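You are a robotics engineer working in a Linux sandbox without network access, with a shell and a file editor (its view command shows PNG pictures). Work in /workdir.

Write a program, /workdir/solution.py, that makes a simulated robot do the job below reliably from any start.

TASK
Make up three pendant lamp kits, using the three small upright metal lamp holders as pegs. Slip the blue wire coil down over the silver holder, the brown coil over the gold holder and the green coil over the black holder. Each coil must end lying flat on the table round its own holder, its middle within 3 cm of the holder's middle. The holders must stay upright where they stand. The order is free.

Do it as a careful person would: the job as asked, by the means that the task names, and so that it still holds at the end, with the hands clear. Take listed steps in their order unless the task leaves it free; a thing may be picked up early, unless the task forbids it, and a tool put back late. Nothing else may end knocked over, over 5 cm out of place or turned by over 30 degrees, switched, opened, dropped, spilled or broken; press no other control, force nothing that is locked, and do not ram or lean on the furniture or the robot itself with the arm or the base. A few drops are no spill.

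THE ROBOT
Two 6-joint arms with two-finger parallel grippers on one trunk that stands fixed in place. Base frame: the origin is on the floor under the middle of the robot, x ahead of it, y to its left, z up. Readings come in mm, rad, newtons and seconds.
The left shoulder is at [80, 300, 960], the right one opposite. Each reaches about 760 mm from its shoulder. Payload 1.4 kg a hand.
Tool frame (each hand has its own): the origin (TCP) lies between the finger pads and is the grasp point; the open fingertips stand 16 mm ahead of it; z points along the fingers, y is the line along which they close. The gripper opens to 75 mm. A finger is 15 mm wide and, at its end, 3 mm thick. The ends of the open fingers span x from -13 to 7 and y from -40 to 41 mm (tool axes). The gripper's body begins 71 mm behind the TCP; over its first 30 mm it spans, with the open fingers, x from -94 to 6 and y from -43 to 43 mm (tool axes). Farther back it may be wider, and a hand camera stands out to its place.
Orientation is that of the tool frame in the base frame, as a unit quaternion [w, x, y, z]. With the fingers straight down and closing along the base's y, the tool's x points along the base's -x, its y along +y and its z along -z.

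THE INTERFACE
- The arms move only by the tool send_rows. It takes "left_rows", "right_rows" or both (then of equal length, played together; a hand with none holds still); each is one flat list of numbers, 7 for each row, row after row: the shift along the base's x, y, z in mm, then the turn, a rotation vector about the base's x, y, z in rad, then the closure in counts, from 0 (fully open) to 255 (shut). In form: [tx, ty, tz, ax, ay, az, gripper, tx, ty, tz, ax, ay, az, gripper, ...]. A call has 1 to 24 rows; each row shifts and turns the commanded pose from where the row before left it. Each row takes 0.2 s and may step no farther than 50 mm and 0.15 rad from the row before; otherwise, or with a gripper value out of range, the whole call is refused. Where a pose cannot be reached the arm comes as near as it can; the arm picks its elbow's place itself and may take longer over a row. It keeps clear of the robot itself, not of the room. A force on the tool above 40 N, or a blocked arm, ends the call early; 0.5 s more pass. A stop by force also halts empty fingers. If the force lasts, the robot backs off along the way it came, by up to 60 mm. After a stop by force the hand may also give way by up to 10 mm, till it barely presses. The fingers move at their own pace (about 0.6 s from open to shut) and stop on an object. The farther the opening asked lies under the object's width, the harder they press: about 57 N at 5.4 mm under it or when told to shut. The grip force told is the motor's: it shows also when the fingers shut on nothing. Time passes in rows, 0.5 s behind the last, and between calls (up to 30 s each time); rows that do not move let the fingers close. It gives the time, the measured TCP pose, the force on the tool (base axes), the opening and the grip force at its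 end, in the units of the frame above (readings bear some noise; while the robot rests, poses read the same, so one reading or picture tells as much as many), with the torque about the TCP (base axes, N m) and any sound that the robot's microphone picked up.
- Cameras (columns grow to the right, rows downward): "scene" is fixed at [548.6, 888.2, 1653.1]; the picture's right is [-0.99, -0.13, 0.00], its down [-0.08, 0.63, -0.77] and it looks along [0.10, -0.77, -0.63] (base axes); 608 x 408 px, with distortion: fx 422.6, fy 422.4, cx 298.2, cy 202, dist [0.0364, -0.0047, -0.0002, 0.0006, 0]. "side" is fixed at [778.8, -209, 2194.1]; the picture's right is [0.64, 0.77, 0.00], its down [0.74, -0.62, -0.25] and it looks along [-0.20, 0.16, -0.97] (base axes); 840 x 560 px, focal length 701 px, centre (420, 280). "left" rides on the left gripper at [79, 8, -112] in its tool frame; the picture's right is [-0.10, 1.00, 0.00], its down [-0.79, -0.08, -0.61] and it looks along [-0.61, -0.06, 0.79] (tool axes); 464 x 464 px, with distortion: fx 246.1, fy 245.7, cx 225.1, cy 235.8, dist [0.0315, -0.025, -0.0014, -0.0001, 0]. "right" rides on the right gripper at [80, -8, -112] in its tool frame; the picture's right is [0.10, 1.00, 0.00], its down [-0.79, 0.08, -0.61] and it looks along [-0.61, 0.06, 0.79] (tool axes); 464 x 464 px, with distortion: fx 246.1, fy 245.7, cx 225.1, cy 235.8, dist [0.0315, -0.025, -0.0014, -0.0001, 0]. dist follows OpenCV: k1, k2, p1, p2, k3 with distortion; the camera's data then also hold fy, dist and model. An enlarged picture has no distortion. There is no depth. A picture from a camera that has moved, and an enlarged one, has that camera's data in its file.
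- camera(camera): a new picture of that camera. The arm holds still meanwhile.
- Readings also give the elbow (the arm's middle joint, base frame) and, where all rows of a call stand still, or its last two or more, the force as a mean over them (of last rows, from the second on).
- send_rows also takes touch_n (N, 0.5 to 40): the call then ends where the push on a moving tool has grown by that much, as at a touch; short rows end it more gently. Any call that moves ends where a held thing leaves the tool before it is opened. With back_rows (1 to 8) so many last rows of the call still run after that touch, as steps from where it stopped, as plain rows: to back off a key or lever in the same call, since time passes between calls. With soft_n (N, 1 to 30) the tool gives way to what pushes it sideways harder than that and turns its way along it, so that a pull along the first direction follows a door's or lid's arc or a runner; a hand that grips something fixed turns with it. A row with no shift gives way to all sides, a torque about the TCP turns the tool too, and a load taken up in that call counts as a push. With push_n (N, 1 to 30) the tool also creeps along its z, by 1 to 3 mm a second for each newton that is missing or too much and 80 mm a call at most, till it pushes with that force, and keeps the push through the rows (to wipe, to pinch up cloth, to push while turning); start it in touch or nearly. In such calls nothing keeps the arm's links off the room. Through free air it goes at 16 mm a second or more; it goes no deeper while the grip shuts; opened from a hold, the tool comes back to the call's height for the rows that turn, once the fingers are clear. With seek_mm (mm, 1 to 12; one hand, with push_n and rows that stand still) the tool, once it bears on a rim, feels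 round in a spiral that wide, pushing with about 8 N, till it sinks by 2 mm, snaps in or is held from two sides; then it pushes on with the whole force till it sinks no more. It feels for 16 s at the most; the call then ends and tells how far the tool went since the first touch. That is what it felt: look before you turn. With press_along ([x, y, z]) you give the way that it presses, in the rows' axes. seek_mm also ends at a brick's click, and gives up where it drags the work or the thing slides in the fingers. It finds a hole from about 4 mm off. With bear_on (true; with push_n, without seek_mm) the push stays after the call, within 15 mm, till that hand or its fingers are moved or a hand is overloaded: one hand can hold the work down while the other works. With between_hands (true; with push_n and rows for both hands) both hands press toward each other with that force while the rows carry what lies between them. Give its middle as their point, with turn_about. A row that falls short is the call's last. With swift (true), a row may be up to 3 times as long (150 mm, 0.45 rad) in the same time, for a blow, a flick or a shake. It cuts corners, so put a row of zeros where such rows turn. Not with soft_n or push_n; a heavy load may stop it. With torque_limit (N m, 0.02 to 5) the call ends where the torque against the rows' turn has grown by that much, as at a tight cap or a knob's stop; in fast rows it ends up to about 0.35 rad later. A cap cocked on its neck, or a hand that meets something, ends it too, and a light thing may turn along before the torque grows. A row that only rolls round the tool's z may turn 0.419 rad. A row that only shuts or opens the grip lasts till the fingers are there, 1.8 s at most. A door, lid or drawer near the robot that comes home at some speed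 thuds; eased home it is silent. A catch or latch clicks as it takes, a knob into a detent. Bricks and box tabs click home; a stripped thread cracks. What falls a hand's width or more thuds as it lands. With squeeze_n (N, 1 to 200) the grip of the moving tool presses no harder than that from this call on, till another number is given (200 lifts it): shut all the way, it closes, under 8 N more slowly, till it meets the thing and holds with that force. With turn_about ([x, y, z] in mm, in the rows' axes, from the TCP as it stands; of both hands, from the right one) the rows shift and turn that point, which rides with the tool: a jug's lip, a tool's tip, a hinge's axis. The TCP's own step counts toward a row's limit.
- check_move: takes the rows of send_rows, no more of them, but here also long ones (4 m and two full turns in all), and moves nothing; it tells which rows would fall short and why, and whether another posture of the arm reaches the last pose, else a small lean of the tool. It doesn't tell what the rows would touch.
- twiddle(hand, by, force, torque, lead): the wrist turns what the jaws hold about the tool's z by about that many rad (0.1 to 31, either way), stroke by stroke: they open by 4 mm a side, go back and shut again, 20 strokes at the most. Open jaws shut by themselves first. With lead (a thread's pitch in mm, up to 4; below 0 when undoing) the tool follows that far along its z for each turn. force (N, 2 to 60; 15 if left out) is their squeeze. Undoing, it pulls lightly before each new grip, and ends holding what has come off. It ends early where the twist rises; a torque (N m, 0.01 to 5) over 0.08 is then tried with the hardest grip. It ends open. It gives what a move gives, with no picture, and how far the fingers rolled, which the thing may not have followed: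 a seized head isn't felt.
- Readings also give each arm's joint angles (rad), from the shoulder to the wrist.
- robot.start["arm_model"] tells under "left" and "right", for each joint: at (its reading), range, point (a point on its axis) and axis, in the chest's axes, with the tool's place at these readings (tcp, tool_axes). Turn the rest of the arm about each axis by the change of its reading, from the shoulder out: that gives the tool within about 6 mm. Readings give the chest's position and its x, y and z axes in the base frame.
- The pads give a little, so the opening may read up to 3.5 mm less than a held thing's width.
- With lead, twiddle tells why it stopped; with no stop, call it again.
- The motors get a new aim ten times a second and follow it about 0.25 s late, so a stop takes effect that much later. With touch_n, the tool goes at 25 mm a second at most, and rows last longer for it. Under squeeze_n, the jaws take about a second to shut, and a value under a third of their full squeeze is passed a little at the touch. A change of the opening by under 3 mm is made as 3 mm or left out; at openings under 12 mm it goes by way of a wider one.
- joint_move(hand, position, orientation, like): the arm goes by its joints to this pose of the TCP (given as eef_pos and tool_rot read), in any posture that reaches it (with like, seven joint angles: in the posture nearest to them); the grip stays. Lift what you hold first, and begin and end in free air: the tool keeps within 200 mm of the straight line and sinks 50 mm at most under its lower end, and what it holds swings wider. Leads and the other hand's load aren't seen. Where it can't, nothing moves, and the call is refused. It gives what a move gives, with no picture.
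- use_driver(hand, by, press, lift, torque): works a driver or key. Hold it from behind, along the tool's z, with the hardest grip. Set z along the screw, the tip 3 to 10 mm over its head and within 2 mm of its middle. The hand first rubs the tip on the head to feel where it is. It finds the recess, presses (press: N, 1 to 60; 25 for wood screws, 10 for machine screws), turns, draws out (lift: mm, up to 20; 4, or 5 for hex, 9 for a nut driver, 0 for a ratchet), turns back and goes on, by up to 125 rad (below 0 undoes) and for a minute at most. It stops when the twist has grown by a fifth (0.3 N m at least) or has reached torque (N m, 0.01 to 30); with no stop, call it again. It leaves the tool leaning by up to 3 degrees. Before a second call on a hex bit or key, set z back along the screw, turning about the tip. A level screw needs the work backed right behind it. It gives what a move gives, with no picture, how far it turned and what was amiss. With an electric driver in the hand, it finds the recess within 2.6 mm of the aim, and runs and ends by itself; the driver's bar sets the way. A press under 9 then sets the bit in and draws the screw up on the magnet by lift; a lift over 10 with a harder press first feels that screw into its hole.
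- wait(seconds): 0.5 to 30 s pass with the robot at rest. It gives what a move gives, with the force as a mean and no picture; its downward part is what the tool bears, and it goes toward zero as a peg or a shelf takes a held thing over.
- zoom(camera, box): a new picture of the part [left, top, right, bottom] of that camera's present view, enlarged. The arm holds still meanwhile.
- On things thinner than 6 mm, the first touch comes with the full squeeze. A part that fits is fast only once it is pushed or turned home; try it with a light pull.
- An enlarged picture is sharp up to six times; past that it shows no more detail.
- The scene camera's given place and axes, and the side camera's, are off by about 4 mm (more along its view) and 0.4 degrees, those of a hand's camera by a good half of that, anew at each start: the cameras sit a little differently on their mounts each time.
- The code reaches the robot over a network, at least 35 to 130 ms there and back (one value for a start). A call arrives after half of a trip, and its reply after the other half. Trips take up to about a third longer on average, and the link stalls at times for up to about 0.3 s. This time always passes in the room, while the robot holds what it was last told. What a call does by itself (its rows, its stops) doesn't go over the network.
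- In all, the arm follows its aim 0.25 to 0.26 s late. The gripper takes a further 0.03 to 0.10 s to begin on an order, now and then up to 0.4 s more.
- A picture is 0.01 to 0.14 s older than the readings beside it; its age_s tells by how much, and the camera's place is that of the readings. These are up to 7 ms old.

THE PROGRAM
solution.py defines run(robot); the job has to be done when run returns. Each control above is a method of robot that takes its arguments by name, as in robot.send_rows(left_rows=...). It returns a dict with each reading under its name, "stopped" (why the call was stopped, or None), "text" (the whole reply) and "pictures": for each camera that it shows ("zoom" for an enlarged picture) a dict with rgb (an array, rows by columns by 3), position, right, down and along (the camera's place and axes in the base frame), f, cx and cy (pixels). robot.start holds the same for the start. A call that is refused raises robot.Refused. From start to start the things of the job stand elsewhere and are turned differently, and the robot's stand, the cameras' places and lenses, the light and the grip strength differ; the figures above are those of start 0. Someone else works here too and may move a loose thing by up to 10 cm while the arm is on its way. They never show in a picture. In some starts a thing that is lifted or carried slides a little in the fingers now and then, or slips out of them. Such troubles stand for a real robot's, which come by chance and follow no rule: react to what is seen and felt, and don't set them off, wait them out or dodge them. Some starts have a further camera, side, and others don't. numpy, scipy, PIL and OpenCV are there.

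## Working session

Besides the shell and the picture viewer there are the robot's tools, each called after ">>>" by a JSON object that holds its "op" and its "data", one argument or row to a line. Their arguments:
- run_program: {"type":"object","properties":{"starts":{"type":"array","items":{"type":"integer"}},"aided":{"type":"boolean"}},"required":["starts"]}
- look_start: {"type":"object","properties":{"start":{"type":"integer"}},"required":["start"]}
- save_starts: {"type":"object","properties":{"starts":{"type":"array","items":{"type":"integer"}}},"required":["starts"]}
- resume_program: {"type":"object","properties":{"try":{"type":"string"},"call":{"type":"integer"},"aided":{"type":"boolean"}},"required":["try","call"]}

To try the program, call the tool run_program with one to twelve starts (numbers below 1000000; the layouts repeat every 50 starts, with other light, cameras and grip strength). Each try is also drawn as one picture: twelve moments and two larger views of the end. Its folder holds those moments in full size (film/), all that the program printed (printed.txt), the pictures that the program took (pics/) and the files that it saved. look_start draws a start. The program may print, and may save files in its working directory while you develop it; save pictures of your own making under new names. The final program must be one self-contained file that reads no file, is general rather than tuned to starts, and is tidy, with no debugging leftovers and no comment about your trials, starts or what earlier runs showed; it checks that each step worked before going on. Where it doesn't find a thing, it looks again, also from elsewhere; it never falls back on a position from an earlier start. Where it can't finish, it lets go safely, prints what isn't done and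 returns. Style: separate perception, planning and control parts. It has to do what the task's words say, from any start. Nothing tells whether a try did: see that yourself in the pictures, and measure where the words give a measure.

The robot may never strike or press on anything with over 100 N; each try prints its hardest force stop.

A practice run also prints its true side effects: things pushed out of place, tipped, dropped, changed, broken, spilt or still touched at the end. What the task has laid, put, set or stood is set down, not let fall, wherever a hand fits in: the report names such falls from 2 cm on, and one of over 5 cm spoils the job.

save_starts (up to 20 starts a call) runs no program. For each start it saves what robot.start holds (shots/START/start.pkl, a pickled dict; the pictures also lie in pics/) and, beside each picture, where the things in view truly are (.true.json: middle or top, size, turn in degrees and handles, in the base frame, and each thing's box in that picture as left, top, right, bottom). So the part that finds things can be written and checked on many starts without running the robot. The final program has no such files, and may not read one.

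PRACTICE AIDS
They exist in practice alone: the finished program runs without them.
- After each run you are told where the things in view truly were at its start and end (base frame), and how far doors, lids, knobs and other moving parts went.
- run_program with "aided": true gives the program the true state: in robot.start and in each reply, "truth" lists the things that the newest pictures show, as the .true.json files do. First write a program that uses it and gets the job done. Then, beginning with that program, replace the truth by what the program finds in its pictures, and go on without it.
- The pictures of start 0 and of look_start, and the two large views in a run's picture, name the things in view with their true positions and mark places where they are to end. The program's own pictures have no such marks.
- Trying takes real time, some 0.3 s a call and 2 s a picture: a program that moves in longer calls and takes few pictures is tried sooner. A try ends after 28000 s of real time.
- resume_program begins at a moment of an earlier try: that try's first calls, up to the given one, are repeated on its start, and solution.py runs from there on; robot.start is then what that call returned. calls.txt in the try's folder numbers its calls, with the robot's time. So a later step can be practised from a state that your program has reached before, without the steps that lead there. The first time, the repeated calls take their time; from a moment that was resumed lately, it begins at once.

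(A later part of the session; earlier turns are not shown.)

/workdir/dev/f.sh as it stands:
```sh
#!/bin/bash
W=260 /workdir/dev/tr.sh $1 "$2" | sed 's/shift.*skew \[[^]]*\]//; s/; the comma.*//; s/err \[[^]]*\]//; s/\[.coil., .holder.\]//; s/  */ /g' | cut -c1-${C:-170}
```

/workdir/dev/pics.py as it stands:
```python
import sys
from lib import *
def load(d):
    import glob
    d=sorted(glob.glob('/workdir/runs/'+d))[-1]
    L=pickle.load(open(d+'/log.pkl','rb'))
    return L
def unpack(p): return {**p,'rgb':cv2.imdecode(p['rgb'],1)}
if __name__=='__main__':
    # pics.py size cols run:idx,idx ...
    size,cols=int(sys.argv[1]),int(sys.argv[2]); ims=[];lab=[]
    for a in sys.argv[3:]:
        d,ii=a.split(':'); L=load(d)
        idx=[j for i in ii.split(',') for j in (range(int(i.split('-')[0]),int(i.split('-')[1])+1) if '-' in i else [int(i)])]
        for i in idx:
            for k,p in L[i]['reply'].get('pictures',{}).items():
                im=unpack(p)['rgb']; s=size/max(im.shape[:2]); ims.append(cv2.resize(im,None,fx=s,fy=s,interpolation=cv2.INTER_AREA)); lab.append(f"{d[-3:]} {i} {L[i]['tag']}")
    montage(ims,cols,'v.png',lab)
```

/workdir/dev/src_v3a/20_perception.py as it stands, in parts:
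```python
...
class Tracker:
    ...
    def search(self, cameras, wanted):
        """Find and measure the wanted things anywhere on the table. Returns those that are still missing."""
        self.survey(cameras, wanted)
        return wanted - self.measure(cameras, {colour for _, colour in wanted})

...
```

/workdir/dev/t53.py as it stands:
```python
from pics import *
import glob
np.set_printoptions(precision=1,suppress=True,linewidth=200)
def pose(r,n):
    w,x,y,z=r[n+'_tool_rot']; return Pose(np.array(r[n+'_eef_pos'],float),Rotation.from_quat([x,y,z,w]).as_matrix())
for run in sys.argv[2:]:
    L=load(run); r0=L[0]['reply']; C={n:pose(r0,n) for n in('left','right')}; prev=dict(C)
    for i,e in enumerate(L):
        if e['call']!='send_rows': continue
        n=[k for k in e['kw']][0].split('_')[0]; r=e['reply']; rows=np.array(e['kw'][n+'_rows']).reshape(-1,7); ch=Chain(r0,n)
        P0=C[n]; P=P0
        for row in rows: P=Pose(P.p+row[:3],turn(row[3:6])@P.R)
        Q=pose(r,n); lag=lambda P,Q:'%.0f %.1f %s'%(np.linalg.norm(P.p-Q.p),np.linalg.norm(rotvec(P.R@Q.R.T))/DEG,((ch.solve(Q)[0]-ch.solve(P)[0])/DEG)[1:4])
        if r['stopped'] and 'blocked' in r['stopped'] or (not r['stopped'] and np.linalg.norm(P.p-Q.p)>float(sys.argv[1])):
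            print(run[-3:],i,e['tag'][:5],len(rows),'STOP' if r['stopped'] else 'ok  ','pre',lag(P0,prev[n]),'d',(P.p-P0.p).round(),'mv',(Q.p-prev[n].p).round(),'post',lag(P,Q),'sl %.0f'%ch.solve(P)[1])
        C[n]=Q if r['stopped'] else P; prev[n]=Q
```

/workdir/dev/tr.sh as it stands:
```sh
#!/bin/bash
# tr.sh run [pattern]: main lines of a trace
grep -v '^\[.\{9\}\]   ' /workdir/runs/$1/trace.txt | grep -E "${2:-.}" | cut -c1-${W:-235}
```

```bash
cd /workdir/dev; W=200 ./tr.sh 036_start608 | head -120
```

```text
[ 10  10.3] survey scene 6 {'blue': array([540.2, 213.9]), 'brown': array([541.7, -20.6]), 'green': array([ 472.4, -238.1])} {'green': array([ 708.2, -241.8]), 'blue': array([712.9, 247.1]), 'brown': 
[ 16  10.3] measure scene blue ['coil', 'holder'] ring [539.8 213.9 894.5] tilt 0 h 0 err [-0.2  4.9 -0.5] dt 0 holder [712.6 246.9] tie 176 hat 605 off 176 
[ 16  10.3] measure scene brown ['coil', 'holder'] ring [541.6 -20.5 894.5] tilt 0 h 0 err [-1.4  5.5 -0.5] dt 0 holder [777.9 -34. ] tie 0 hat 399 off 237 
[ 16  10.3] measure scene green ['coil', 'holder'] ring [ 472.5 -237.9  894.5] tilt 0 h 0 err [-1.5  5.1 -0.5] dt 0 holder [ 708.7 -241.1] tie 52 hat 315 off 236 
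[ 16  10.3] PICK green right cost 0.5 heading -15 side -1 lean 8 cant 0 goal None
[ 21  40.9] sight ring [ 472.4 -238.2  894.5] tilt 0 h 0 err [-1.6  4.8 -0.5] dt 0 holder [ 708.7 -241.1] RELERR [-0.2 -0.2] tie 54 shift [ 6.8 11.3 -2.3] skew [-2.9  2.9  0. ]
[ 28  60.8] TOOK green right cost 0.5 heading -15 side -1 lean 8 cant 0 goal None gap 22.1
[ 32  63.2] track ring [ 473.2 -237.1  912.2] tilt 1 h 16 err [-1.8  4.9 -0.8] dt -0 holder [ 708.2 -241.3] RELERR [0.1 0.2] shift [ 7.6 14.3 -4.8] skew [-3.6  3.3 -0. ] grip [13.2 -5.7 15.6] 0.0 gap 
[ 37  71.5] track ring [ 650.1 -239.3  964.1] tilt 32 h 32 err [-0.9  4.7  0.1] dt 0 holder [ 708.2 -240.8] RELERR [ 0.9 -0.5] shift [ 8.9 12.4 -4.6] skew [-3.6  4.  -0. ] grip [13.4 -6.4 16.6] -0.01 
[ 37  71.5] hook heading 5 tilt 32 depth 72 aside 0
[ 42  77.7] track ring [ 696.3 -242.6  962.4] tilt 32 h 30 err [-0.7  4.4  0.4] dt 0 holder [ 708.4 -240.8] RELERR [ 0.9 -0.8] shift [ 9.9 10.7 -4.4] skew [-3.3  3.9  0.2] grip [13.5 -6.3 16.2] -0.0 g
[ 47  84.9] track* ring [ 695.  -242.7  932.9] tilt 32 h 1 err [-2.   5.3 -0.1] dt 0 holder [ 708.9 -240.8] RELERR [-0.9  0.1] shift [ 7.1 14.9 -4. ] skew [-4.1  3.3 -0.4] grip [13.3 -6.2 16.8] -0.0 g
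[ 47  84.9] HOOKED True room 17
[ 59 106.8] measure scene blue ['coil', 'holder'] ring [539.8 214.1 894.5] tilt 0 h 0 err [-0.2  5.1 -0.5] dt 0 holder [712.8 247.2] tie 176 hat 605 off 176 
[ 59 106.8] measure scene brown ['coil', 'holder'] ring [541.7 -20.6 894.5] tilt 0 h 0 err [-1.3  5.4 -0.5] dt 0 holder [777.9 -34. ] RELERR [-0.2  1.4] tie 0 hat 399 off 237 
[ 59 106.8] measure scene green ['coil', 'holder'] ring [ 713.8 -240.7  894.5] tilt 0 h 0 err [-1.2  5.3 -0.5] dt 0 holder [ 707.9 -241.3] RELERR [0.9 0.7] tie 70 hat 121 off 6 SEATED
[ 59 106.8] PICK blue left cost 0.9 heading 18 side 1 lean 16 cant 0 goal None
[ 64 130.9] sight ring [539.6 214.  894.5] tilt 0 h 0 err [-0.4  5.  -0.5] dt 0 holder [712.8 247.2] RELERR [-0.2 -0.2] tie 178 shift [-3.2 -9.2 -3. ] skew [ 2.3 -1.5  0. ]
[ 71 150.1] TOOK blue left cost 0.9 heading 18 side 1 lean 16 cant 0 goal None gap 21.9
[ 75 152.7] track ring [537.3 210.1 916.3] tilt 1 h 21 err [-0.7  5.1  0.3] dt 1 holder [712.5 247.2] RELERR [-0.2 -0.1] shift [-2.7 -5.8 -2.4] skew [ 1.3 -1.5  0. ] grip [18.2  5.3 13.9] 0.01 gap 21.
[ 79 160.7] track ring [651.8 238.5 966.9] tilt 35 h 32 err [-0.2  4.5 -0.1] dt 0 holder [712.3 247.9] RELERR [ 0.4 -1.4] shift [-1.5 -9.3 -2. ] skew [ 1.5 -0.2  0.1] grip [16.7  6.5 15.2] -0.0 gap 21
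[ 79 160.7] hook heading -5 tilt 32 depth 72 aside 0
[ 84 167.1] track ring [699.5 248.1 963.5] tilt 33 h 31 err [0.5 5.1 0.5] dt 1 holder [712.3 247.9] RELERR [ 1.2 -0.8] shift [-1.4 -9.  -2.9] skew [ 1.2 -0.6  0. ] grip [17.2  6.1 14.6] 0.0 gap 21.9 s
[ 89 174.5] track* ring [699.2 248.7 932.9] tilt 32 h 1 err [ 0.2  4.7 -0.1] dt 0 holder [713.3 247.9] RELERR [-0.1 -1.2] shift [ -1.  -10.   -0.6] skew [ 1.5 -0.4  0.1] grip [16.8  6.2 15.2] -0.0 gap
[ 89 174.5] HOOKED True room 17
[101 197.2] measure scene blue ['coil', 'holder'] ring [716.2 245.9 894.5] tilt 0 h 0 err [-0.8  4.9 -0.5] dt 0 holder [712.8 247.7] RELERR [-0.6 -0.8] tie 150 hat 584 off 4 SEATED
[101 197.2] measure scene brown ['coil', 'holder'] ring [541.7 -20.6 894.5] tilt 0 h 0 err [-1.3  5.4 -0.5] dt 0 holder [778.2 -33.7] RELERR [-0.4  1.2] tie 0 hat 399 off 237 
[101 197.2] measure scene green ['coil', 'holder'] ring [ 713.8 -240.7  894.5] tilt 0 h 0 err [-1.2  5.3 -0.5] dt 0 holder [ 707.9 -241.3] RELERR [0.9 0.6] tie 70 hat 121 off 6 SEATED
[101 197.2] PICK brown right cost 4.4 heading -22 side -1 lean 32 cant 0 goal None
[106 222.6] sight ring [541.8 -20.8 894.5] tilt 0 h 0 err [-1.2  5.2 -0.5] dt 0 holder [778.2 -33.7] RELERR [-0.4  0.9] tie 2 shift [ 7.8  9.9 -4.3] skew [-3.4  2.5  0. ]
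[114 242.8] TOOK brown right cost 4.4 heading -22 side -1 lean 32 cant 0 goal None gap 21.9
[118 245.4] track ring [541.1 -18.4 917.7] tilt 0 h 23 err [-1.9  6.6 -1.3] dt 0 holder [777.9 -33.7] RELERR [-0.8  2.3] shift [ 10.6  12.4 -11.4] skew [-3.   2.4  0. ] grip [16.4  0.  17.7] 0.02 gap 
[123 254.2] track ring [704.6 -27.8 980.3] tilt 48 h 35 err [-0.4  4.2 -0.7] dt 0 holder [777.8 -33.4] RELERR [ 0.8 -0.5] shift [12.2 12.1 -8.8] skew [-3.2  3.2 -0.3] grip [15.2 -1.7 19.5] 0.01 gap 21
[123 254.2] hook heading -4 tilt 48 depth 72 aside 0
[127 258.8] track ring [747.9 -29.  977.8] tilt 49 h 31 err [-1.1  6.  -0.2] dt 1 holder [777.5 -34.1] RELERR [0.3 2.1] shift [11.6 11.2 -8.7] skew [-3.   3.4  0. ] grip [14.5 -2.3 20.3] 0.01 gap 21.9
[128 264.6] STOP/SOUND stopped in row 9 (right hand): the arm was blocked; the commanded pose is now the measured one []
[128 264.6] lower SETBACK stopped in row 9 (right hand): the arm was blocked; the commanded pose
[128 264.6] hook_on SETBACK stopped in row 9 (right hand): the arm was blocked; the commanded pose
[128 264.6] deliver SETBACK stopped in row 9 (right hand): the arm was blocked; the commanded pose
[134 273.3] track ring [523.7 -20.1 975.6] tilt 48 h 30 err [-0.3  4.9 -1.4] dt 0 holder [778.1 -33.8] RELERR [0.6 0.7] shift [ 12.7   8.9 -10.2] skew [-3.4  2.5 -0.4] grip [14.7 -2.1 19.7] 0.01 gap 2
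[148 300.3] measure scene blue ['coil', 'holder'] ring [716.2 245.8 894.5] tilt 0 h 0 err [-0.8  4.8 -0.5] dt 0 holder [712.3 247.7] RELERR [-0.2 -0.8] tie 150 hat 584 off 4 SEATED
[148 300.3] measure scene brown ['coil', 'holder'] ring [554.4 -26.3 894.5] tilt 0 h 0 err [-0.6  5.7 -0.5] dt 0 holder [778.1 -33.8] RELERR [0.3 1.6] tie 14 hat 387 off 224 
[148 300.3] measure scene green ['coil', 'holder'] ring [ 713.8 -240.8  894.5] tilt 0 h 0 err [-1.2  5.2 -0.5] dt 0 holder [ 707.9 -241.3] RELERR [0.9 0.5] tie 70 hat 121 off 6 SEATED
[148 300.3] PICK brown right cost 4.7 heading 82 side 1 lean 32 cant 0 goal None
[153 324.0] sight ring [554.4 -26.1 894.5] tilt 0 h 0 err [-0.6  5.9 -0.5] dt 0 holder [778.1 -33.8] RELERR [0.3 1.7] tie 16 shift [10.8 10.9 -7.9] skew [-2.6  2.1  0. ]
[166 351.9] TOOK brown right cost 4.7 heading 82 side 1 lean 32 cant 0 goal None gap 21.9
[171 356.1] track ring [557.6 -30.5 916.7] tilt 1 h 21 err [-1.4  5.5 -0.3] dt 0 holder [777.8 -33.8] RELERR [-0.2  1.4] shift [ 12.2  12.9 -12.5] skew [-2.6  1.8 -0. ] grip [19.9 -3.8 13.6] 0.01 gap 
[175 370.5] STOP/SOUND stopped in row 4 (right hand): the arm was blocked; the commanded pose is now the measured one []
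[175 370.5] approach SETBACK stopped in row 4 (right hand): the arm was blocked; the commanded pose
[175 370.5] deliver SETBACK stopped in row 4 (right hand): the arm was blocked; the commanded pose
[183 382.0] track ring [ 521.8 -219.6  979.6] tilt 46 h 35 err [-2.2  5.4 -1.4] dt 0 holder [778.1 -33.6] RELERR [-1.2  1. ] shift [12.4  6.6 -9.8] skew [-2.3  1.9  0.4] grip [18.  -2.  15.1] 0.0 gap 
[197 408.1] measure scene blue ['coil', 'holder'] ring [716.1 245.9 894.5] tilt 0 h 0 err [-0.9  4.9 -0.5] dt 0 holder [712.3 247.5] RELERR [-0.2 -0.5] tie 150 hat 584 off 4 SEATED
[197 408.1] measure scene brown ['coil', 'holder'] ring [ 557.3 -198.5  894.5] tilt 0 h 0 err [-1.7  5.5 -0.5] dt 0 holder [778.1 -33.6] RELERR [-0.8  1.1] tie 144 hat 259 off 276 
[197 408.1] measure scene green ['coil', 'holder'] ring [ 713.8 -240.8  894.5] tilt 0 h 0 err [-1.2  5.2 -0.5] dt 0 holder [ 707.9 -241.3] RELERR [0.9 0.5] tie 70 hat 120 off 6 SEATED
[197 408.1] PICK brown right cost 4.3 heading 31 side 1 lean 24 cant 0 goal None
[202 431.4] sight ring [ 557.2 -198.4  894.5] tilt 0 h 0 err [-1.8  5.6 -0.5] dt 0 holder [778.1 -33.6] RELERR [-0.9  1.2] tie 144 shift [14.9  6.5 -5.2] skew [-1.7  3.2  0. ]
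[212 454.9] TOOK brown right cost 4.3 heading 31 side 1 lean 24 cant 0 goal None gap 21.9
[216 457.5] track ring [ 554.3 -198.7  915.2] tilt 1 h 20 err [-1.7  7.3 -0.8] dt 1 holder [778.1 -33.6] RELERR [-0.8  2.9] shift [ 10.8  12.5 -10.2] skew [-2.3  2.2 -0. ] grip [19.2  3.2 12.5] 0.01 g
[222 471.4] track ring [710.8 -79.4 985.2] tilt 51 h 37 err [-2.2  6.6  1.2] dt -1 holder [777.8 -33.6] RELERR [-1.   2.2] shift [14.5 12.6 -3.2] skew [-3.6  3.1 -1.1] grip [18.5  3.5 13.2] 0.01 gap 2
[222 471.4] hook heading 28 tilt 52 depth 72 aside 0
[226 476.2] track ring [746.2 -52.2 979.1] tilt 53 h 30 err [-1.8  5.8  1.1] dt 0 holder [777.3 -35.1] RELERR [-0.1  2.8] shift [14.2 10.6 -6.8] skew [-3.2  2.6 -0.9] grip [18.6  3.5 13.3] 0.01 gap 21
[227 482.0] STOP/SOUND stopped in row 9 (right hand): the arm was blocked; the commanded pose is now the measured one []
[227 482.0] lower SETBACK stopped in row 9 (right hand): the arm was blocked; the commanded pose
[227 482.0] hook_on SETBACK stopped in row 9 (right hand): the arm was blocked; the commanded pose
[227 482.0] deliver SETBACK stopped in row 9 (right hand): the arm was blocked; the commanded pose
[234 492.1] track ring [ 546.1 -157.7  977.3] tilt 52 h 29 err [-1.9  5.3 -0.7] dt 1 holder [778.1 -33.6] RELERR [-1.   0.9] shift [ 13.3   9.2 -10. ] skew [-2.5  2.  -0.4] grip [18.3  3.2 12.7] 0.01 
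[248 519.0] measure scene blue ['coil', 'holder'] ring [716.2 245.9 894.5] tilt 0 h 0 err [-0.8  4.9 -0.5] dt 0 holder [712.3 247.6] RELERR [-0.2 -0.7] tie 150 hat 584 off 4 SEATED
[248 519.0] measure scene brown ['coil', 'holder'] ring [ 580.8 -141.9  894.5] tilt 0 h 0 err [-1.2  4.1 -0.5] dt 0 holder [777.8 -33.8] RELERR [-0.1 -0.1] tie 136 hat 281 off 225 
[248 519.0] measure scene green ['coil', 'holder'] ring [ 713.7 -240.8  894.5] tilt 0 h 0 err [-1.3  5.2 -0.5] dt 0 holder [ 707.9 -241.3] RELERR [0.8 0.5] tie 70 hat 121 off 6 SEATED
[248 519.0] PICK brown right cost 4.9 heading -67 side -1 lean 32 cant 0 goal None
[253 540.2] sight ring [ 579.9 -140.8  894.5] tilt 0 h 0 err [-2.1  5.2 -0.5] dt 0 holder [777.8 -33.8] RELERR [-0.9  1.1] tie 138 shift [ 7.1 10.1 -5.4] skew [-2.1  2.7  0. ]
[261 561.1] TOOK brown right cost 4.9 heading -67 side -1 lean 32 cant 0 goal None gap 21.9
[266 565.1] track ring [ 578.2 -139.4  916.1] tilt 1 h 20 err [-1.8  5.6 -0.9] dt -0 holder [778.1 -33.8] RELERR [-0.9  1.5] shift [  8.8  14.  -13.4] skew [-3.1  1.9 -0. ] grip [15.9  5.1 12. ] 0.01 
[275 581.5] track ring [710.  -26.7 992.3] tilt 49 h 46 err [-1.   5.3  0.3] dt 0 holder [777.6 -33.8] RELERR [0.4 1.1] shift [12.1 11.3 -9.3] skew [-3.1  3.   0. ] grip [15.1  2.3 14. ] 0.0 gap 21.9 
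[275 581.5] hook heading -4 tilt 48 depth 72 aside 0
[278 589.5] STOP/SOUND stopped in row 4 (right hand): the arm was blocked; the commanded pose is now the measured one []
[278 589.5] hook_on SETBACK stopped in row 4 (right hand): the arm was blocked; the commanded pose
[278 589.5] deliver SETBACK stopped in row 4 (right hand): the arm was blocked; the commanded pose
[286 601.2] track ring [516.8 -29.2 975.2] tilt 43 h 33 err [-0.2  4.8 -0.8] dt 0 holder [777.8 -33.6] RELERR [1.  0.3] shift [ 11.1  10.6 -11.2] skew [-3.4  2.1 -0.3] grip [15.1  2.5 13.8] 0.01 gap 2
[300 626.8] measure scene blue ['coil', 'holder'] ring [716.2 245.9 894.5] tilt 0 h 0 err [-0.8  4.9 -0.5] dt 0 holder [712.6 247.1] RELERR [-0.4 -0.2] tie 150 hat 584 off 4 SEATED
[300 626.8] measure scene brown ['coil', 'holder'] ring [548.5 -34.4 894.5] tilt 0 h 0 err [-1.5  5.6 -0.5] dt 0 holder [777.8 -33.8] RELERR [-0.3  1.4] tie 16 hat 384 off 229 
[300 626.8] measure scene green ['coil', 'holder'] ring [ 713.8 -240.9  894.5] tilt 0 h 0 err [-1.2  5.1 -0.5] dt 0 holder [ 707.9 -241.3] RELERR [0.9 0.4] tie 70 hat 120 off 6 SEATED
[300 626.8] PICK brown right cost 5.3 heading 84 side 1 lean 32 cant 0 goal None
[305 647.2] sight ring [548.8 -34.7 894.5] tilt 0 h 0 err [-1.2  5.3 -0.5] dt 0 holder [777.8 -33.8] RELERR [-0.1  1.1] tie 18 shift [12.5  9.2 -7.5] skew [-2.4  2.4  0. ]
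[314 667.0] TOOK brown right cost 5.3 heading 84 side 1 lean 32 cant 0 goal None gap 21.9
[318 669.8] track ring [551.  -36.8 916. ] tilt 1 h 21 err [-1.   6.2 -1. ] dt 1 holder [778.1 -33.1] RELERR [-0.1  1.3] shift [ 13.   14.  -11.5] skew [-2.8  1.9 -0. ] grip [20.2 -0.4 13.4] 0.01 gap 
[324 681.4] track ring [717.6 -84.9 986.4] tilt 52 h 38 err [-1.4  5.1  0.4] dt 0 holder [777.8 -33.6] RELERR [-0.2  0.7] shift [14.   9.9 -8.3] skew [-3.   2.1 -0. ] grip [19.1  1.4 14.6] 0.01 gap 21
[324 681.4] hook heading 36 tilt 48 depth 72 aside 0
[328 686.3] track ring [755.8 -58.  976.4] tilt 49 h 30 err [-2.2  5.   0.4] dt -0 holder [777.8 -34.6] RELERR [-1.1  1.6] shift [14.   8.8 -8.7] skew [-3.5  2.3 -0.5] grip [18.7  1.  15.1] 0.0 gap 21
[329 691.7] STOP/SOUND stopped in row 9 (right hand): the arm was blocked; the commanded pose is now the measured one []
[329 691.7] lower SETBACK stopped in row 9 (right hand): the arm was blocked; the commanded pose
[329 691.7] hook_on SETBACK stopped in row 9 (right hand): the arm was blocked; the commanded pose
[329 691.7] deliver SETBACK stopped in row 9 (right hand): the arm was blocked; the commanded pose
[333 695.8] track ring [ 686.1 -105.3  977.9] tilt 49 h 32 err [-1.9  4.7 -0.1] dt 1 holder [778.1 -33.3] RELERR [-1.   0.1] shift [13.2 10.4 -8.9] skew [-3.4  2.5 -0.2] grip [18.3  1.2 15.3] -0.0 gap
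[347 722.2] measure scene blue ['coil', 'holder'] ring [716.2 245.8 894.5] tilt 0 h 0 err [-0.8  4.8 -0.5] dt 0 holder [712.6 247.7] RELERR [-0.5 -0.9] tie 150 hat 584 off 4 SEATED
[347 722.2] measure scene brown ['coil', 'holder'] ring [719.6 -81.  894.5] tilt 0 h 0 err [-1.4  5.  -0.5] dt 0 holder [800.3 -23.3] RELERR [-22.8  -9.7] tie 144 hat 264 off 99 
[347 722.2] measure scene green ['coil', 'holder'] ring [ 713.5 -241.   894.5] tilt 0 h 0 err [-1.5  5.  -0.5] dt 0 holder [ 707.9 -241.3] RELERR [0.7 0.3] tie 70 hat 120 off 6 SEATED
[347 722.2] PICK brown right cost 4.9 heading -13 side -1 lean 36 cant 30 goal [-244.   -81.7   14.5]
[353 748.0] sight ring [720.  -81.3 894.5] tilt 0 h 0 err [-1.   4.7 -0.5] dt 0 holder [800.3 -23.3] RELERR [0.7 1.1] tie 146 shift [14.2  0.7 -3. ] skew [-1.7  4.1  0. ]
[370 782.6] take SETBACK the fingers missed its wall
[380 794.3] measure scene blue ['coil', 'holder'] ring [716.2 245.9 894.5] tilt 0 h 0 err [-0.8  4.9 -0.5] dt 0 holder [712.5 247.8] RELERR [-0.2 -0.9] tie 150 hat 584 off 4 SEATED
[380 794.3] measure scene brown ['coil', 'holder'] ring [732.3 -83.9 894.5] tilt 0 h 0 err [-1.7  5.1 -0.5] dt 0 holder [805.8 -21.1] RELERR [-5.5 -0.8] tie 142 hat 257 off 97 
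[380 794.3] measure scene green ['coil', 'holder'] ring [ 713.7 -241.2  894.5] tilt 0 h 0 err [-1.3  4.8 -0.5] dt 0 holder [ 707.9 -241.3] RELERR [0.8 0.1] tie 70 hat 120 off 6 SEATED
[380 794.3] PICK brown right cost 6.3 heading -8 side -1 lean 36 cant 30 goal [-251.8  -87.3   14.5]
[386 819.6] sight ring [732.6 -84.5 894.5] tilt 0 h 0 err [-1.4  4.5 -0.5] dt 0 holder [805.8 -21.1] RELERR [-0.2  0.6] tie 142 shift [13.6  1.6 -2. ] skew [-1.9  4.5  0. ]
[403 855.2] take SETBACK the fingers missed its wall
[413 867.3] measure scene blue ['coil', 'holder'] ring [716.2 245.9 894.5] tilt 0 h 0 err [-0.8  4.9 -0.5] dt 0 holder [712.5 247.7] RELERR [-0.2 -0.8] tie 150 hat 584 off 4 SEATED
[413 867.3] measure scene brown ['coil', 'holder'] ring [745.6 -87.4 894.5] tilt 0 h 0 err [-1.4  4.6 -0.5] dt 0 holder [816.2 -17.4] RELERR [-10.7  -3. ] tie 142 hat 251 off 99 
[413 867.3] measure scene green ['coil', 'holder'] ring [ 713.7 -241.1  894.5] tilt 0 h 0 err [-1.3  4.9 -0.5] dt 0 holder [ 707.9 -241.3] RELERR [0.8 0.2] tie 70 hat 120 off 6 SEATED
[413 867.3] PICK brown right cost 7.9 heading -15 side -1 lean 36 cant 30 goal [-280.4  -59.9   14.5]
[419 894.1] sight ring [745.2 -88.3 894.5] tilt 0 h 0 err [-1.8  3.7 -0.5] dt 0 holder [816.2 -17.4] RELERR [-1.   0.1] tie 142 shift [-3.3 -1.5 -7.6] skew [-2.4  3.8  0. ]
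[425 911.5] STOP/SOUND stopped in row 10 (right hand): the force on the tool passed its limit at 40 N (the readings are from after the stop); the commanded pose is now the measured one []
[425 911.5] straddle SETBACK stopped in row 10 (right hand): the force on the tool passed its limit
[425 911.5] take SETBACK stopped in row 10 (right hand): the force on the tool passed its limit
[435 922.2] measure scene blue ['coil', 'holder'] ring [716.3 245.8 894.5] tilt 0 h 0 err [-0.7  4.8 -0.5] dt 0 holder [712.5 247.6] RELERR [-0.2 -0.8] tie 150 hat 584 off 4 SEATED
[435 922.2] measure scene brown ['coil', 'holder'] ring [745.5 -87.5 894.5] tilt 0 h 0 err [-1.5  4.5 -0.5] dt 0 holder [816.2 -17.2] RELERR [-0.7  0.6] tie 142 hat 251 off 100 
[435 922.2] measure scene green ['coil', 'holder'] ring [ 713.9 -241.2  894.5] tilt 0 h 0 err [-1.1  4.8 -0.5] dt 0 holder [ 707.9 -241.3] RELERR [1.  0.1] tie 70 hat 120 off 6 SEATED
[435 922.2] PICK brown right cost 8.4 heading -15 side -1 lean 36 cant 30 goal [-280.4  -60.2   14.5]
[441 947.0] sight ring [746.  -87.6 894.5] tilt 0 h 0 err [-1.   4.4 -0.5] dt 0 holder [816.2 -17.2] RELERR [-0.2  0.6] tie 142 shift [11.1  2.5 -4.2] skew [-2.   3.9  0. ]
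[454 976.5] TOOK brown right cost 8.4 heading -15 side -1 lean 36 cant 30 goal [-280.4  -60.2   14.5] gap 27.0
```

```bash
cd /workdir/dev; cat > t55.py <<'E'
# slip-outs: state before, where it landed, holder moves
import sys,glob,re,numpy as np
for d in sorted(glob.glob('/workdir/runs/0[0-3]*')):
    try: T=[l for l in open(d+'/trace.txt').read().split('\n')]
    except Exception: continue
    M=[l for l in T if not re.match(r'\[.{9}\]    ',l)]
    for i,l in enumerate(M):
        if re.search(r'track SETBACK it slipped|SETBACK it slipped',l) and 'SETBACK it slipped' not in M[i-1]:
            prev=[x for x in M[:i] if re.search(r'\] (track|sight)\*? r',x)][-1]
            col=[x for x in M[:i] if 'TOOK' in x][-1].split('TOOK')[1].split()[0]
            nxt=[x for x in M[i:] if re.search(r'measure \w+ '+col,x)][:1]
            j=T.index(l); tags=[x.split(']')[1].split()[0] for x in T[max(0,j-6):j] if ' off [' in x]
            f=lambda s:(np.array(re.search(r'ring \[([^\]]*)\]',s)[1].split(),float),int(re.search(r'tilt (\d+)',s)[1]),int(re.search(r' h (-?\d+)',s)[1]),np.array(re.search(r'holder \[([^\]]*)\]',s)[1].split(),float))
            a=f(prev)
            try: b=f(nxt[0])
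            except Exception: print(d[-12:],'?'); continue
            print(d.split('/')[-1],col[:2],tags[-2:],'last: d %.0f tilt %d h %d'%(np.linalg.norm(a[0][:2]-a[3]),a[1],a[2]),'| after: d %.0f tilt %d moved %.0f holder moved %.0f'%(np.linalg.norm(b[0][:2]-b[3]),b[1],np.linalg.norm(b[0][:2]-a[0][:2]),np.linalg.norm(b[3]-a[3])))
E
python3 t55.py; python3 t53.py 49 036_start608 036_start518 036_start568 036_start519 036_start569 036_start503 036_start558 | cut -c1-175 | head -70
```

```text
608 76 appro 19 ok   pre 27 5.4 [2.3 1.2 1.6] d [135.  51.  36.] mv [126.  50.  15.] post 50 9.0 [2.4 1.  5.4] sl 95
608 119 appro 23 ok   pre 38 6.7 [2.2 1.7 2.5] d [173. -38.  53.] mv [171. -35.  37.] post 53 9.8 [1.2 1.1 7.1] sl 61
608 120 appro 4 ok   pre 53 9.8 [1.2 1.1 7.1] d [  1.  -0. -15.] mv [ -0.   0. -15.] post 54 9.5 [1.1 1.6 6.3] sl 63
608 124 hook_ 7 ok   pre 54 9.5 [1.1 1.6 6.3] d [42. -3.  0.] mv [44. -2. -3.] post 56 9.3 [1.4 1.9 5.6] sl 29
608 128 lower 9 STOP pre 56 9.3 [1.4 1.9 5.6] d [  2.  -1. -30.] mv [ -5.  -0. -34.] post 62 10.9 [1.3 1.6 7.4] sl 36
608 129 put_d 24 ok   pre 0 0.0 [0. 0. 0.] d [-154.   20.   88.] mv [-164.   13.   37.] post 52 8.9 [2.8 0.6 5.4] sl 161
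608 172 appro 24 ok   pre 31 8.1 [ 4.7 -4.2  7.1] d [118. -21.  54.] mv [115. -17.  34.] post 50 11.4 [ 3.1 -3.5 11.1] sl 80
608 175 appro 4 STOP pre 49 11.6 [ 2.1 -2.8 11.7] d [1. 1. 3.] mv [-16.  -5. -38.] post 93 19.8 [ 3.2 -1.9 17.4] sl 82
608 227 lower 9 STOP pre 24 5.7 [ 3.5 -1.9 -0.2] d [  1.  -0. -29.] mv [ -3.  -1. -32.] post 25 5.7 [ 3.5 -2.6  1.9] sl 51
608 228 put_d 24 ok   pre 0 0.0 [0. 0. 0.] d [-131.  -75.   85.] mv [-144.  -78.   35.] post 51 9.0 [2.8 0.5 5.7] sl 193
608 276 hook_ 8 ok   pre 44 10.4 [ 2.  -2.8 10.8] d [43. -3. -0.] mv [44. -4. -7.] post 51 10.6 [ 3.1 -3.6 10.5] sl 29
608 277 hook_ 4 ok   pre 51 10.6 [ 3.1 -3.6 10.5] d [-2.  0.  7.] mv [-1.  0. -1.] post 57 11.4 [ 4.  -4.3 11. ] sl 29
608 278 hook_ 4 STOP pre 57 11.4 [ 4.  -4.3 11. ] d [-1.  0. 12.] mv [-16.  -5. -39.] post 110 20.2 [ 5.9 -3.5 16.9] sl 29
608 293 trans 24 ok   pre 36 6.7 [-0.1 -1.8 -4.5] d [ -79. -394.   76.] mv [ -51. -380.   76.] post 57 15.7 [  3.4 -11.2  -0.4] sl 47
608 294 trans 12 ok   pre 57 15.7 [  3.4 -11.2  -0.4] d [-127.   59.  -61.] mv [-130.   57.  -62.] post 53 14.5 [  2.5 -10.    1.1] sl 144
608 301 take 1 ok   pre 53 14.5 [  2.5 -10.    1.1] d [0. 0. 0.] mv [-0.  0. -0.] post 53 14.6 [ 2.2 -9.6  0.8] sl 144
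608 302 trans 15 ok   pre 53 14.6 [ 2.2 -9.6  0.8] d [242. 266. -81.] mv [241. 267. -78.] post 54 14.3 [ 10.2 -22.1  10.3] sl 96
608 306 strad 4 ok   pre 54 14.3 [ 10.2 -22.1  10.3] d [-3.  0. 11.] mv [-2. -0.  2.] post 50 15.0 [ 11.1 -21.3   9.8] sl 106
608 308 strad 4 ok   pre 48 15.0 [ 11.3 -20.8   9.4] d [ 0. -0.  4.] mv [1. 0. 7.] post 50 15.1 [ 11.6 -21.7   9.8] sl 104
608 309 strad 9 ok   pre 50 15.1 [ 11.6 -21.7   9.8] d [ 23.  -2. -66.] mv [ 23.  -1. -50.] post 59 14.8 [  7.6 -19.5   9.6] sl 118
608 310 strad 4 ok   pre 59 14.8 [  7.6 -19.5   9.6] d [ -2.  -2. -14.] mv [ -1.  -1. -14.] post 59 14.5 [  7.3 -19.3   9.5] sl 118
608 311 strad 4 ok   pre 59 14.5 [  7.3 -19.3   9.5] d [-1. -1. -2.] mv [-2. -2. -4.] post 57 14.3 [  7.1 -18.7   9.2] sl 119
608 313 strad 5 ok   pre 57 14.3 [  7.1 -18.7   9.2] d [ -1.  -3. -10.] mv [-0. -4. -8.] post 59 14.7 [  6.6 -18.4   9.3] sl 122
608 314 close 2 ok   pre 59 14.7 [  6.6 -18.4   9.3] d [0. 0. 0.] mv [0. 2. 0.] post 60 14.7 [  6.7 -18.5   9.1] sl 122
608 329 lower 9 STOP pre 37 21.5 [ 12.8 -32.5  34.3] d [  1.   3. -29.] mv [ -3.  -1. -33.] post 36 23.2 [ 10.8 -30.   35.3] sl 99
608 330 put_d 18 ok   pre 0 0.0 [0. 0. 0.] d [-53. -47.  93.] mv [-66. -49.  35.] post 60 9.6 [3.2 0.4 5.9] sl 103
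518 142 appro 24 ok   pre 39 6.8 [2.5 1.5 2.6] d [ 226. -134.   51.] mv [ 221. -131.   29.] post 60 10.6 [1.1 2.4 6.2] sl 71
518 143 appro 6 ok   pre 60 10.6 [1.1 2.4 6.2] d [ 20. -14.   2.] mv [ 21. -14.   0.] post 61 10.9 [0.9 2.7 6.4] sl 67
518 147 hook_ 8 ok   pre 61 10.9 [0.9 2.7 6.4] d [46.  3. -1.] mv [49.  5.  1.] post 59 9.6 [0.8 3.3 4.6] sl 23
518 151 lower 11 ok   pre 59 9.6 [0.8 3.3 4.6] d [  2.  -0. -30.] mv [  1.  -0. -28.] post 57 10.0 [1.4 1.4 6.5] sl 29
568 159 appro 24 ok   pre 32 5.5 [2.1 1.7 1.5] d [ 234. -128.   51.] mv [ 227. -127.   31.] post 53 9.5 [1.2 1.5 6.4] sl 73
568 160 appro 8 ok   pre 53 9.5 [1.2 1.5 6.4] d [ 42. -27.   6.] mv [ 41. -27.  -3.] post 62 10.6 [0.9 2.7 6.6] sl 66
568 164 hook_ 8 ok   pre 62 10.6 [0.9 2.7 6.6] d [45.  1. -2.] mv [48.  5. -1.] post 59 9.5 [1.1 2.8 5.1] sl 23
568 168 lower 11 ok   pre 59 9.5 [1.1 2.8 5.1] d [  2.  -0. -30.] mv [  2.  -2. -26.] post 56 9.6 [1.2 1.7 6.4] sl 29
519 222 appro 24 ok   pre 30 5.9 [2.4 1.4 1.8] d [258. -57.  55.] mv [249. -54.  24.] post 61 10.4 [1.4 2.3 6.2] sl 64
519 223 appro 6 ok   pre 61 10.4 [1.4 2.3 6.2] d [23. -6.  4.] mv [25. -6. -1.] post 65 11.0 [1.4 2.4 6.7] sl 59
519 227 hook_ 8 ok   pre 65 11.0 [1.4 2.4 6.7] d [44.  3.  0.] mv [48.  4.  4.] post 60 10.1 [1.4 1.9 6.2] sl 20
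519 231 lower 11 ok   pre 60 10.1 [1.4 1.9 6.2] d [  3.   1. -29.] mv [  3.   1. -25.] post 56 10.1 [1.5 0.7 7.3] sl 24
569 119 appro 24 ok   pre 28 5.3 [2.2 1.8 1.2] d [257. -69.  48.] mv [246. -69.  21.] post 57 10.2 [1.1 2.  6.7] sl 84
569 120 appro 9 ok   pre 57 10.2 [1.1 2.  6.7] d [ 57. -19.   9.] mv [ 62. -18.   1.] post 62 11.0 [1.1 2.2 7.3] sl 70
569 124 hook_ 8 ok   pre 62 11.0 [1.1 2.2 7.3] d [41. 11.  4.] mv [46. 12.  4.] post 61 9.9 [1.2 2.5 5.8] sl 30
569 128 lower 11 ok   pre 61 9.9 [1.2 2.5 5.8] d [  2.   1. -30.] mv [  2.   1. -25.] post 56 9.7 [1.1 1.8 6.4] sl 34
503 89 appro 5 ok   pre 48 8.5 [0.8 2.3 5.3] d [12.  1.  2.] mv [12.  0. -1.] post 51 9.0 [1.  2.2 5.8] sl 70
503 90 appro 4 ok   pre 51 9.0 [1.  2.2 5.8] d [ 2. -1. -9.] mv [ 3. -0. -8.] post 49 8.5 [1.1 2.  5.3] sl 70
503 94 hook_ 7 ok   pre 49 8.5 [1.1 2.  5.3] d [39. 20.  1.] mv [41. 16. -2.] post 51 8.6 [1.  2.4 5.1] sl 43
558 75 appro 19 ok   pre 29 5.3 [2.  2.1 1.1] d [136.  52.  36.] mv [127.  50.  16.] post 50 8.9 [2.2 1.4 4.9] sl 93
558 119 appro 23 ok   pre 40 6.8 [2.3 1.9 2.3] d [178. -37.  53.] mv [176. -34.  39.] post 54 9.5 [0.9 2.1 6.1] sl 55
558 120 appro 4 ok   pre 54 9.5 [0.9 2.1 6.1] d [  2.  -1. -14.] mv [  2.  -1. -13.] post 53 9.1 [0.9 2.2 5.6] sl 56
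558 124 hook_ 7 ok   pre 53 9.1 [0.9 2.2 5.6] d [43. -5.  1.] mv [46. -2. -2.] post 56 8.7 [1.2 2.6 4.4] sl 22
558 125 hook_ 4 ok   pre 56 8.7 [1.2 2.6 4.4] d [-1. -1. -4.] mv [-2. -1. -3.] post 55 9.1 [1.4 1.9 5.3] sl 22
558 129 lower 9 STOP pre 55 9.1 [1.4 1.9 5.3] d [  2.  -1. -30.] mv [  0.  -2. -32.] post 57 10.0 [1.8 0.8 6.9] sl 29
558 130 put_d 24 ok   pre 0 0.0 [0. 0. 0.] d [-154.   20.   87.] mv [-167.   13.   33.] post 56 10.0 [2.7 0.3 6.8] sl 156
558 131 put_d 7 ok   pre 56 10.0 [2.7 0.3 6.8] d [-53.   4.  -5.] mv [-53.   4.   1.] post 50 9.1 [2.4 0.7 6. ] sl 193
558 132 put_d 4 ok   pre 50 9.1 [2.4 0.7 6. ] d [-4. -2. -4.] mv [-3. -2. -3.] post 50 9.1 [2.5 0.6 6. ] sl 196
558 169 appro 24 ok   pre 40 7.8 [2.9 0.  4.4] d [111. -25.  42.] mv [108. -20.  30.] post 52 11.0 [1.6 0.  8.2] sl 70
558 170 appro 6 ok   pre 52 11.0 [1.6 0.  8.2] d [ 9. -3.  1.] mv [ 8. -2. -6.] post 59 11.5 [1.7 0.7 8.2] sl 69
558 174 hook_ 8 ok   pre 59 11.5 [1.7 0.7 8.2] d [36. 30.  3.] mv [40. 26.  7.] post 53 10.2 [1.4 1.  6.7] sl 26
558 176 hook_ 4 ok   pre 45 9.8 [ 1.7 -1.   8.1] d [ -2.   1. -10.] mv [ -4.   1. -18.] post 54 10.4 [ 2.  -0.1  7.5] sl 30
558 177 hook_ 4 ok   pre 54 10.4 [ 2.  -0.1  7.5] d [ 0. -0.  5.] mv [ 1. -0.  4.] post 55 10.5 [ 2.3 -0.4  7.6] sl 29
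558 181 lower 8 ok   pre 55 10.5 [ 2.3 -0.4  7.6] d [  0.   4. -30.] mv [  1.   3. -24.] post 50 10.5 [ 2.3 -1.8  9. ] sl 36
```

```bash
cd /workdir/dev; grep -h "slipped" ../runs/*/trace.txt | cut -c13-70 | sort | uniq -c; grep -l slipped ../runs/*/printed.txt | wc -l; ls ../runs/*/trace.txt | wc -l; grep -B4 -A6 "slipped" ../runs/036_start503/trace.txt | cut -c1-170 | head -30; df -h /workdir | tail -1
```

```text
0
97
/dev/vda        252G  9.4G   72G  12% /
```

```bash
cd /workdir/dev; cat ../runs/036_start503/printed.txt; C=150 ./f.sh 036_start503 | tail -22; cat ../runs/*/printed.txt | grep -i setback | sed 's/A setback with the [a-z]* coil: //' | cut -c1-60 | sort | uniq -c | sort -rn | head -20
```

```text
A setback with the brown coil: stopped in row 6 (right hand): the held thing left the tool; the commanded pose is now the measured one.
A setback with the brown coil: stopped in row 12 (right hand): the held thing left the tool; the commanded pose is now the measured one.
A setback with the green coil: stopped in row 8 (right hand): the held thing left the tool; the commanded pose is now the measured one.
Not done: the green coil does not lie flat round the black holder.
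[124 291.3] track ring [521.6 269. 914.4] tilt 0 h 19 dt 0 holder [751.3 249.7] RELERR [-0.7 0.3] grip [14. 4.7 16.5] -0.01 gap 22.1 sl 89
[130 302.7] track ring [686.2 235.8 966.9] tilt 39 h 29 dt 0 holder [751.3 249.7] RELERR [-0.1 0.1] grip [14.2 4.3 13.6] 0.01 gap 22.1 sl 79
[130 302.7] hook heading 4 tilt 36 depth 72 aside 0
[134 307.6] track ring [733. 243.8 962.9] tilt 36 h 27 dt 0 holder [751.3 249.7] RELERR [-0.3 0.1] grip [14.3 4.3 13.5] 0.01 gap 22.1 sl 31
[139 315.0] track* ring [735. 246.8 937.9] tilt 37 h 2 dt -0 holder [751.3 249.2] RELERR [-0.3 0.5] grip [14.3 3.8 12.9] 0.01 gap 22.1 sl 43
[139 315.0] HOOKED True room 19
[151 338.2] measure scene blue ring [758.8 244.6 894.5] tilt 0 h 0 dt 0 holder [751.3 249.5] RELERR [0.5 0.2] tie 24 hat 259 off 9 SEATED
[151 338.2] measure scene brown ring [539.7 -75.2 894.5] tilt 0 h 0 dt 0 holder [637.4 -80.3] RELERR [-0.7 -1. ] tie 112 hat 406 off 98 
[151 338.2] measure scene green ring [ 801.1 -283.2 894.5] tilt 0 h 0 dt 0 holder [ 826.3 -286.6] RELERR [-57.2 11.4] tie 152 hat 101 off 25 
[151 338.2] PICK brown right cost 2.1 heading -0 side -1 lean 32 cant 0 goal None
[156 363.4] sight ring [539.8 -74.5 894.5] tilt 0 h 0 dt 0 holder [637.4 -80.3] RELERR [-0.6 -0.2] tie 114 
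[163 382.8] TOOK brown right cost 2.1 heading -0 side -1 lean 32 cant 0 goal None gap 22.1
[167 385.5] track ring [536.2 -74.8 916.4] tilt 1 h 21 dt 1 holder [637.2 -80.8] RELERR [-1. -0.] grip [17.2 3.7 14.2] 0.01 gap 22.1 sl 58
[172 395.2] track ring [575. -92.9 970.7] tilt 36 h 35 dt -0 holder [637.2 -79.8] RELERR [-0.2 -0.2] grip [16.2 1.4 16. ] 0.0 gap 22.1 sl 136
[172 395.2] hook heading 21 tilt 32 depth 72 aside 0
[178 403.4] track ring [624.7 -85.7 958.4] tilt 32 h 27 dt -0 holder [637.4 -80.5] RELERR [-0.8 -0.1] grip [16.2 1.3 16. ] 0.0 gap 22.1 sl 70
[183 410.6] track* ring [624.2 -86.2 931.9] tilt 32 h -0 dt 0 holder [637.4 -81. ] RELERR [-0.2 -0.2] grip [15.7 1.7 16.4] -0.01 gap 22.1 sl 84
[183 410.6] HOOKED True room 17
[195 434.8] measure scene blue ring [758.7 244.6 894.5] tilt 0 h 0 dt 0 holder [751.5 249.2] RELERR [0.2 0.4] tie 24 hat 259 off 9 SEATED
[195 434.8] measure scene brown ring [646. -78.4 894.5] tilt 0 h 0 dt 0 holder [637.4 -80.5] RELERR [-0.4 -0.9] tie 134 hat 347 off 9 SEATED
[195 434.8] measure scene green ring [ 801. -283.1 894.5] tilt 0 h 0 dt 0 holder [ 826.3 -286.8] RELERR [-0.3 0.8] tie 152 hat 101 off 26 
[195 434.8] cpu 218
      8 stopped in row 6 (right hand): the held thing left the tool;
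      7 it isn't where it was.
      6 stopped in row 7 (right hand): the held thing left the tool;
      6 stopped in row 5 (right hand): the held thing left the tool;
      5 stopped in row 9 (right hand): the arm was blocked; the comm
      4 stopped in row 8 (right hand): the held thing left the tool;
      4 it slid down in the fingers.
      3 the fingers couldn't be set on its wall.
      3 stopped in row 10 (right hand): the held thing left the tool
      2 the fingers missed its wall.
      2 stopped in row 9 (right hand): the held thing left the tool;
      2 stopped in row 6 (left hand): the held thing left the tool; 
      2 stopped in row 4 (right hand): the arm was blocked; the comm
      2 stopped in row 24 (right hand): the arm was blocked; the com
      2 stopped in row 15 (left hand): the held thing left the tool;
      2 stopped in row 12 (right hand): the held thing left the tool
      2 stopped in row 10 (left hand): the held thing left the tool;
      2 stopped in row 1 (right hand): the held thing left the tool;
      2 it can't be made out in the fingers.
      1 stopped in row 9 (left hand): the held thing left the tool; 
```

```bash
cd /workdir/dev; sed -i "s/if re.search(r'track SETBACK it slipped|SETBACK it slipped',l) and 'SETBACK it slipped' not in M\[i-1\]:/if 'STOP\/' in l and 'held thing left' in l:/; s/j=T.index(l); tags=.*/tags=[M[i+1].split(']')[1].split()[0],l.split('row ')[1].split()[0]]/" t55.py; python3 t55.py
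```

```text
Traceback (most recent call last):
  File "/workdir/dev/t55.py", line 10, in <module>
    col=[x for x in M[:i] if 'TOOK' in x][-1].split('TOOK')[1].split()[0]
        ~~~~~~~~~~~~~~~~~~~~~~~~~~~~~~~~~^^^^
IndexError: list index out of range
```

```bash
cd /workdir/dev; sed -i "s/            col=\[x for x in M\[:i\] if 'TOOK' in x\]\[-1\].split('TOOK')\[1\].split()\[0\]/            col=re.search('blue|brown|green',[x for x in M[:i] if 'TOOK' in x or 'PICK' in x][-1])[0]/" t55.py; sed -i "s/^            a=f(prev)/            try: a=f(prev)\n            except Exception: continue/" t55.py; python3 t55.py 2>&1 | tail -50
```

```text
/006_start18 ?
009_start2 br ['lift', '7'] last: d 255 tilt 0 h 0 | after: d 257 tilt 0 moved 7 holder moved 0
009_start2 br ['approach', '10'] last: d 259 tilt 1 h 17 | after: d 188 tilt 0 moved 71 holder moved 0
009_start3 br ['approach', '5'] last: d 162 tilt 0 h 21 | after: d 151 tilt 0 moved 12 holder moved 0
010_start60 gr ['approach', '5'] last: d 329 tilt 2 h 21 | after: d 303 tilt 0 moved 26 holder moved 0
010_start63 bl ['approach', '10'] last: d 204 tilt 0 h 22 | after: d 134 tilt 0 moved 70 holder moved 0
011_start51 gr ['approach', '15'] last: d 178 tilt 2 h 19 | after: d 36 tilt 33 moved 145 holder moved 4
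011_start51 gr ['lift', '1'] last: d 34 tilt 30 h 0 | after: d 26 tilt 0 moved 42 holder moved 2
011_start51 br ['lift', '1'] last: d 222 tilt 0 h 0 | after: d 223 tilt 0 moved 5 holder moved 0
011_start51 br ['approach', '8'] last: d 156 tilt 0 h 21 | after: d 148 tilt 0 moved 9 holder moved 0
011_start58 br ['lift', '7'] last: d 238 tilt 0 h 0 | after: d 233 tilt 0 moved 5 holder moved 0
011_start58 br ['slide', '10'] last: d 219 tilt 2 h 1 | after: d 238 tilt 0 moved 18 holder moved 0
011_start58 br ['slide', '10'] last: d 237 tilt 1 h 0 | after: d 268 tilt 0 moved 36 holder moved 0
011_start58 br ['slide', '13'] last: d 266 tilt 1 h 1 | after: d 330 tilt 0 moved 66 holder moved 0
011_start63 br ['approach', '6'] last: d 342 tilt 2 h 29 | after: d 316 tilt 0 moved 26 holder moved 0
011_start63 gr ['lift', '6'] last: d 282 tilt 0 h 0 | after: d 278 tilt 0 moved 6 holder moved 0
011_start63 gr ['lower', '6'] last: d 21 tilt 40 h 29 | after: d 27 tilt 0 moved 48 holder moved 4
012_start51 gr ['approach', '5'] last: d 184 tilt 1 h 22 | after: d 172 tilt 0 moved 12 holder moved 1
012_start58 bl ['lift', '8'] last: d 134 tilt 0 h 0 | after: d 133 tilt 0 moved 7 holder moved 0
013_start109 gr ['approach', '6'] last: d 231 tilt 1 h 20 | after: d 206 tilt 0 moved 25 holder moved 0
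013_start112 bl ['lift', '6'] last: d 147 tilt 0 h 0 | after: d 148 tilt 0 moved 6 holder moved 0
013_start115 bl ['approach', '15'] last: d 206 tilt 1 h 20 | after: d 9 tilt 0 moved 211 holder moved 4
019_start208 gr ['lift', '7'] last: d 236 tilt 0 h 0 | after: d 231 tilt 0 moved 9 holder moved 0
019_start252 gr ['approach', '9'] last: d 192 tilt 1 h 17 | after: d 190 tilt 0 moved 4 holder moved 0
019_start416 bl ['lift', '6'] last: d 181 tilt 0 h 0 | after: d 181 tilt 0 moved 6 holder moved 0
020_start258 br ['approach', '7'] last: d 240 tilt 2 h 25 | after: d 204 tilt 0 moved 37 holder moved 0
020_start258 br ['approach', '5'] last: d 204 tilt 2 h 19 | after: d 188 tilt 0 moved 17 holder moved 0
020_start258 br ['approach', '8'] last: d 284 tilt 1 h 22 | after: d 205 tilt 0 moved 80 holder moved 0
020_start356 bl ['approach', '13'] last: d 240 tilt 1 h 22 | after: d 235 tilt 0 moved 28 holder moved 1
024_start208 bl ['approach', '5'] last: d 179 tilt 0 h 21 | after: d 169 tilt 0 moved 10 holder moved 0
024_start505 bl ['lift', '9'] last: d 211 tilt 0 h 0 | after: d 212 tilt 0 moved 3 holder moved 0
024_start513 bl ['approach', '15'] last: d 178 tilt 1 h 19 | after: d 64 tilt 30 moved 122 holder moved 4
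024_start513 gr ['lift', '9'] last: d 282 tilt 0 h 0 | after: d 282 tilt 0 moved 6 holder moved 0
036_start503 br ['approach', '6'] last: d 164 tilt 1 h 14 | after: d 156 tilt 0 moved 9 holder moved 0
036_start503 br ['approach', '12'] last: d 159 tilt 1 h 23 | after: d 98 tilt 0 moved 70 holder moved 9
036_start503 gr ['lower', '8'] last: d 25 tilt 44 h 29 | after: d 25 tilt 0 moved 57 holder moved 58
036_start517 br ['approach', '7'] last: d 194 tilt 1 h 16 | after: d 159 tilt 0 moved 36 holder moved 1
036_start517 br ['lift', '8'] last: d 158 tilt 0 h 0 | after: d 156 tilt 0 moved 3 holder moved 0
036_start518 br ['approach', '6'] last: d 354 tilt 1 h 21 | after: d 325 tilt 0 moved 28 holder moved 0
036_start519 gr ['approach', '12'] last: d 176 tilt 1 h 18 | after: d 95 tilt 0 moved 88 holder moved 7
036_start519 gr ['lift', '10'] last: d 95 tilt 0 h 0 | after: d 99 tilt 0 moved 5 holder moved 0
036_start519 gr ['approach', '7'] last: d 106 tilt 0 h 20 | after: d 104 tilt 0 moved 4 holder moved 1
036_start519 br ['approach', '7'] last: d 367 tilt 1 h 18 | after: d 331 tilt 0 moved 36 holder moved 0
036_start568 gr ['approach', '5'] last: d 174 tilt 1 h 17 | after: d 165 tilt 0 moved 12 holder moved 1
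036_start608 br ['nudge', '5'] last: d 100 tilt 1 h 0 | after: d 98 tilt 0 moved 7 holder moved 1
036_start608 br ['nudge', '6'] last: d 97 tilt 1 h 0 | after: d 99 tilt 0 moved 12 holder moved 0
036_start608 br ['close', '6'] last: d 99 tilt 0 h 0 | after: d 98 tilt 0 moved 11 holder moved 7
```

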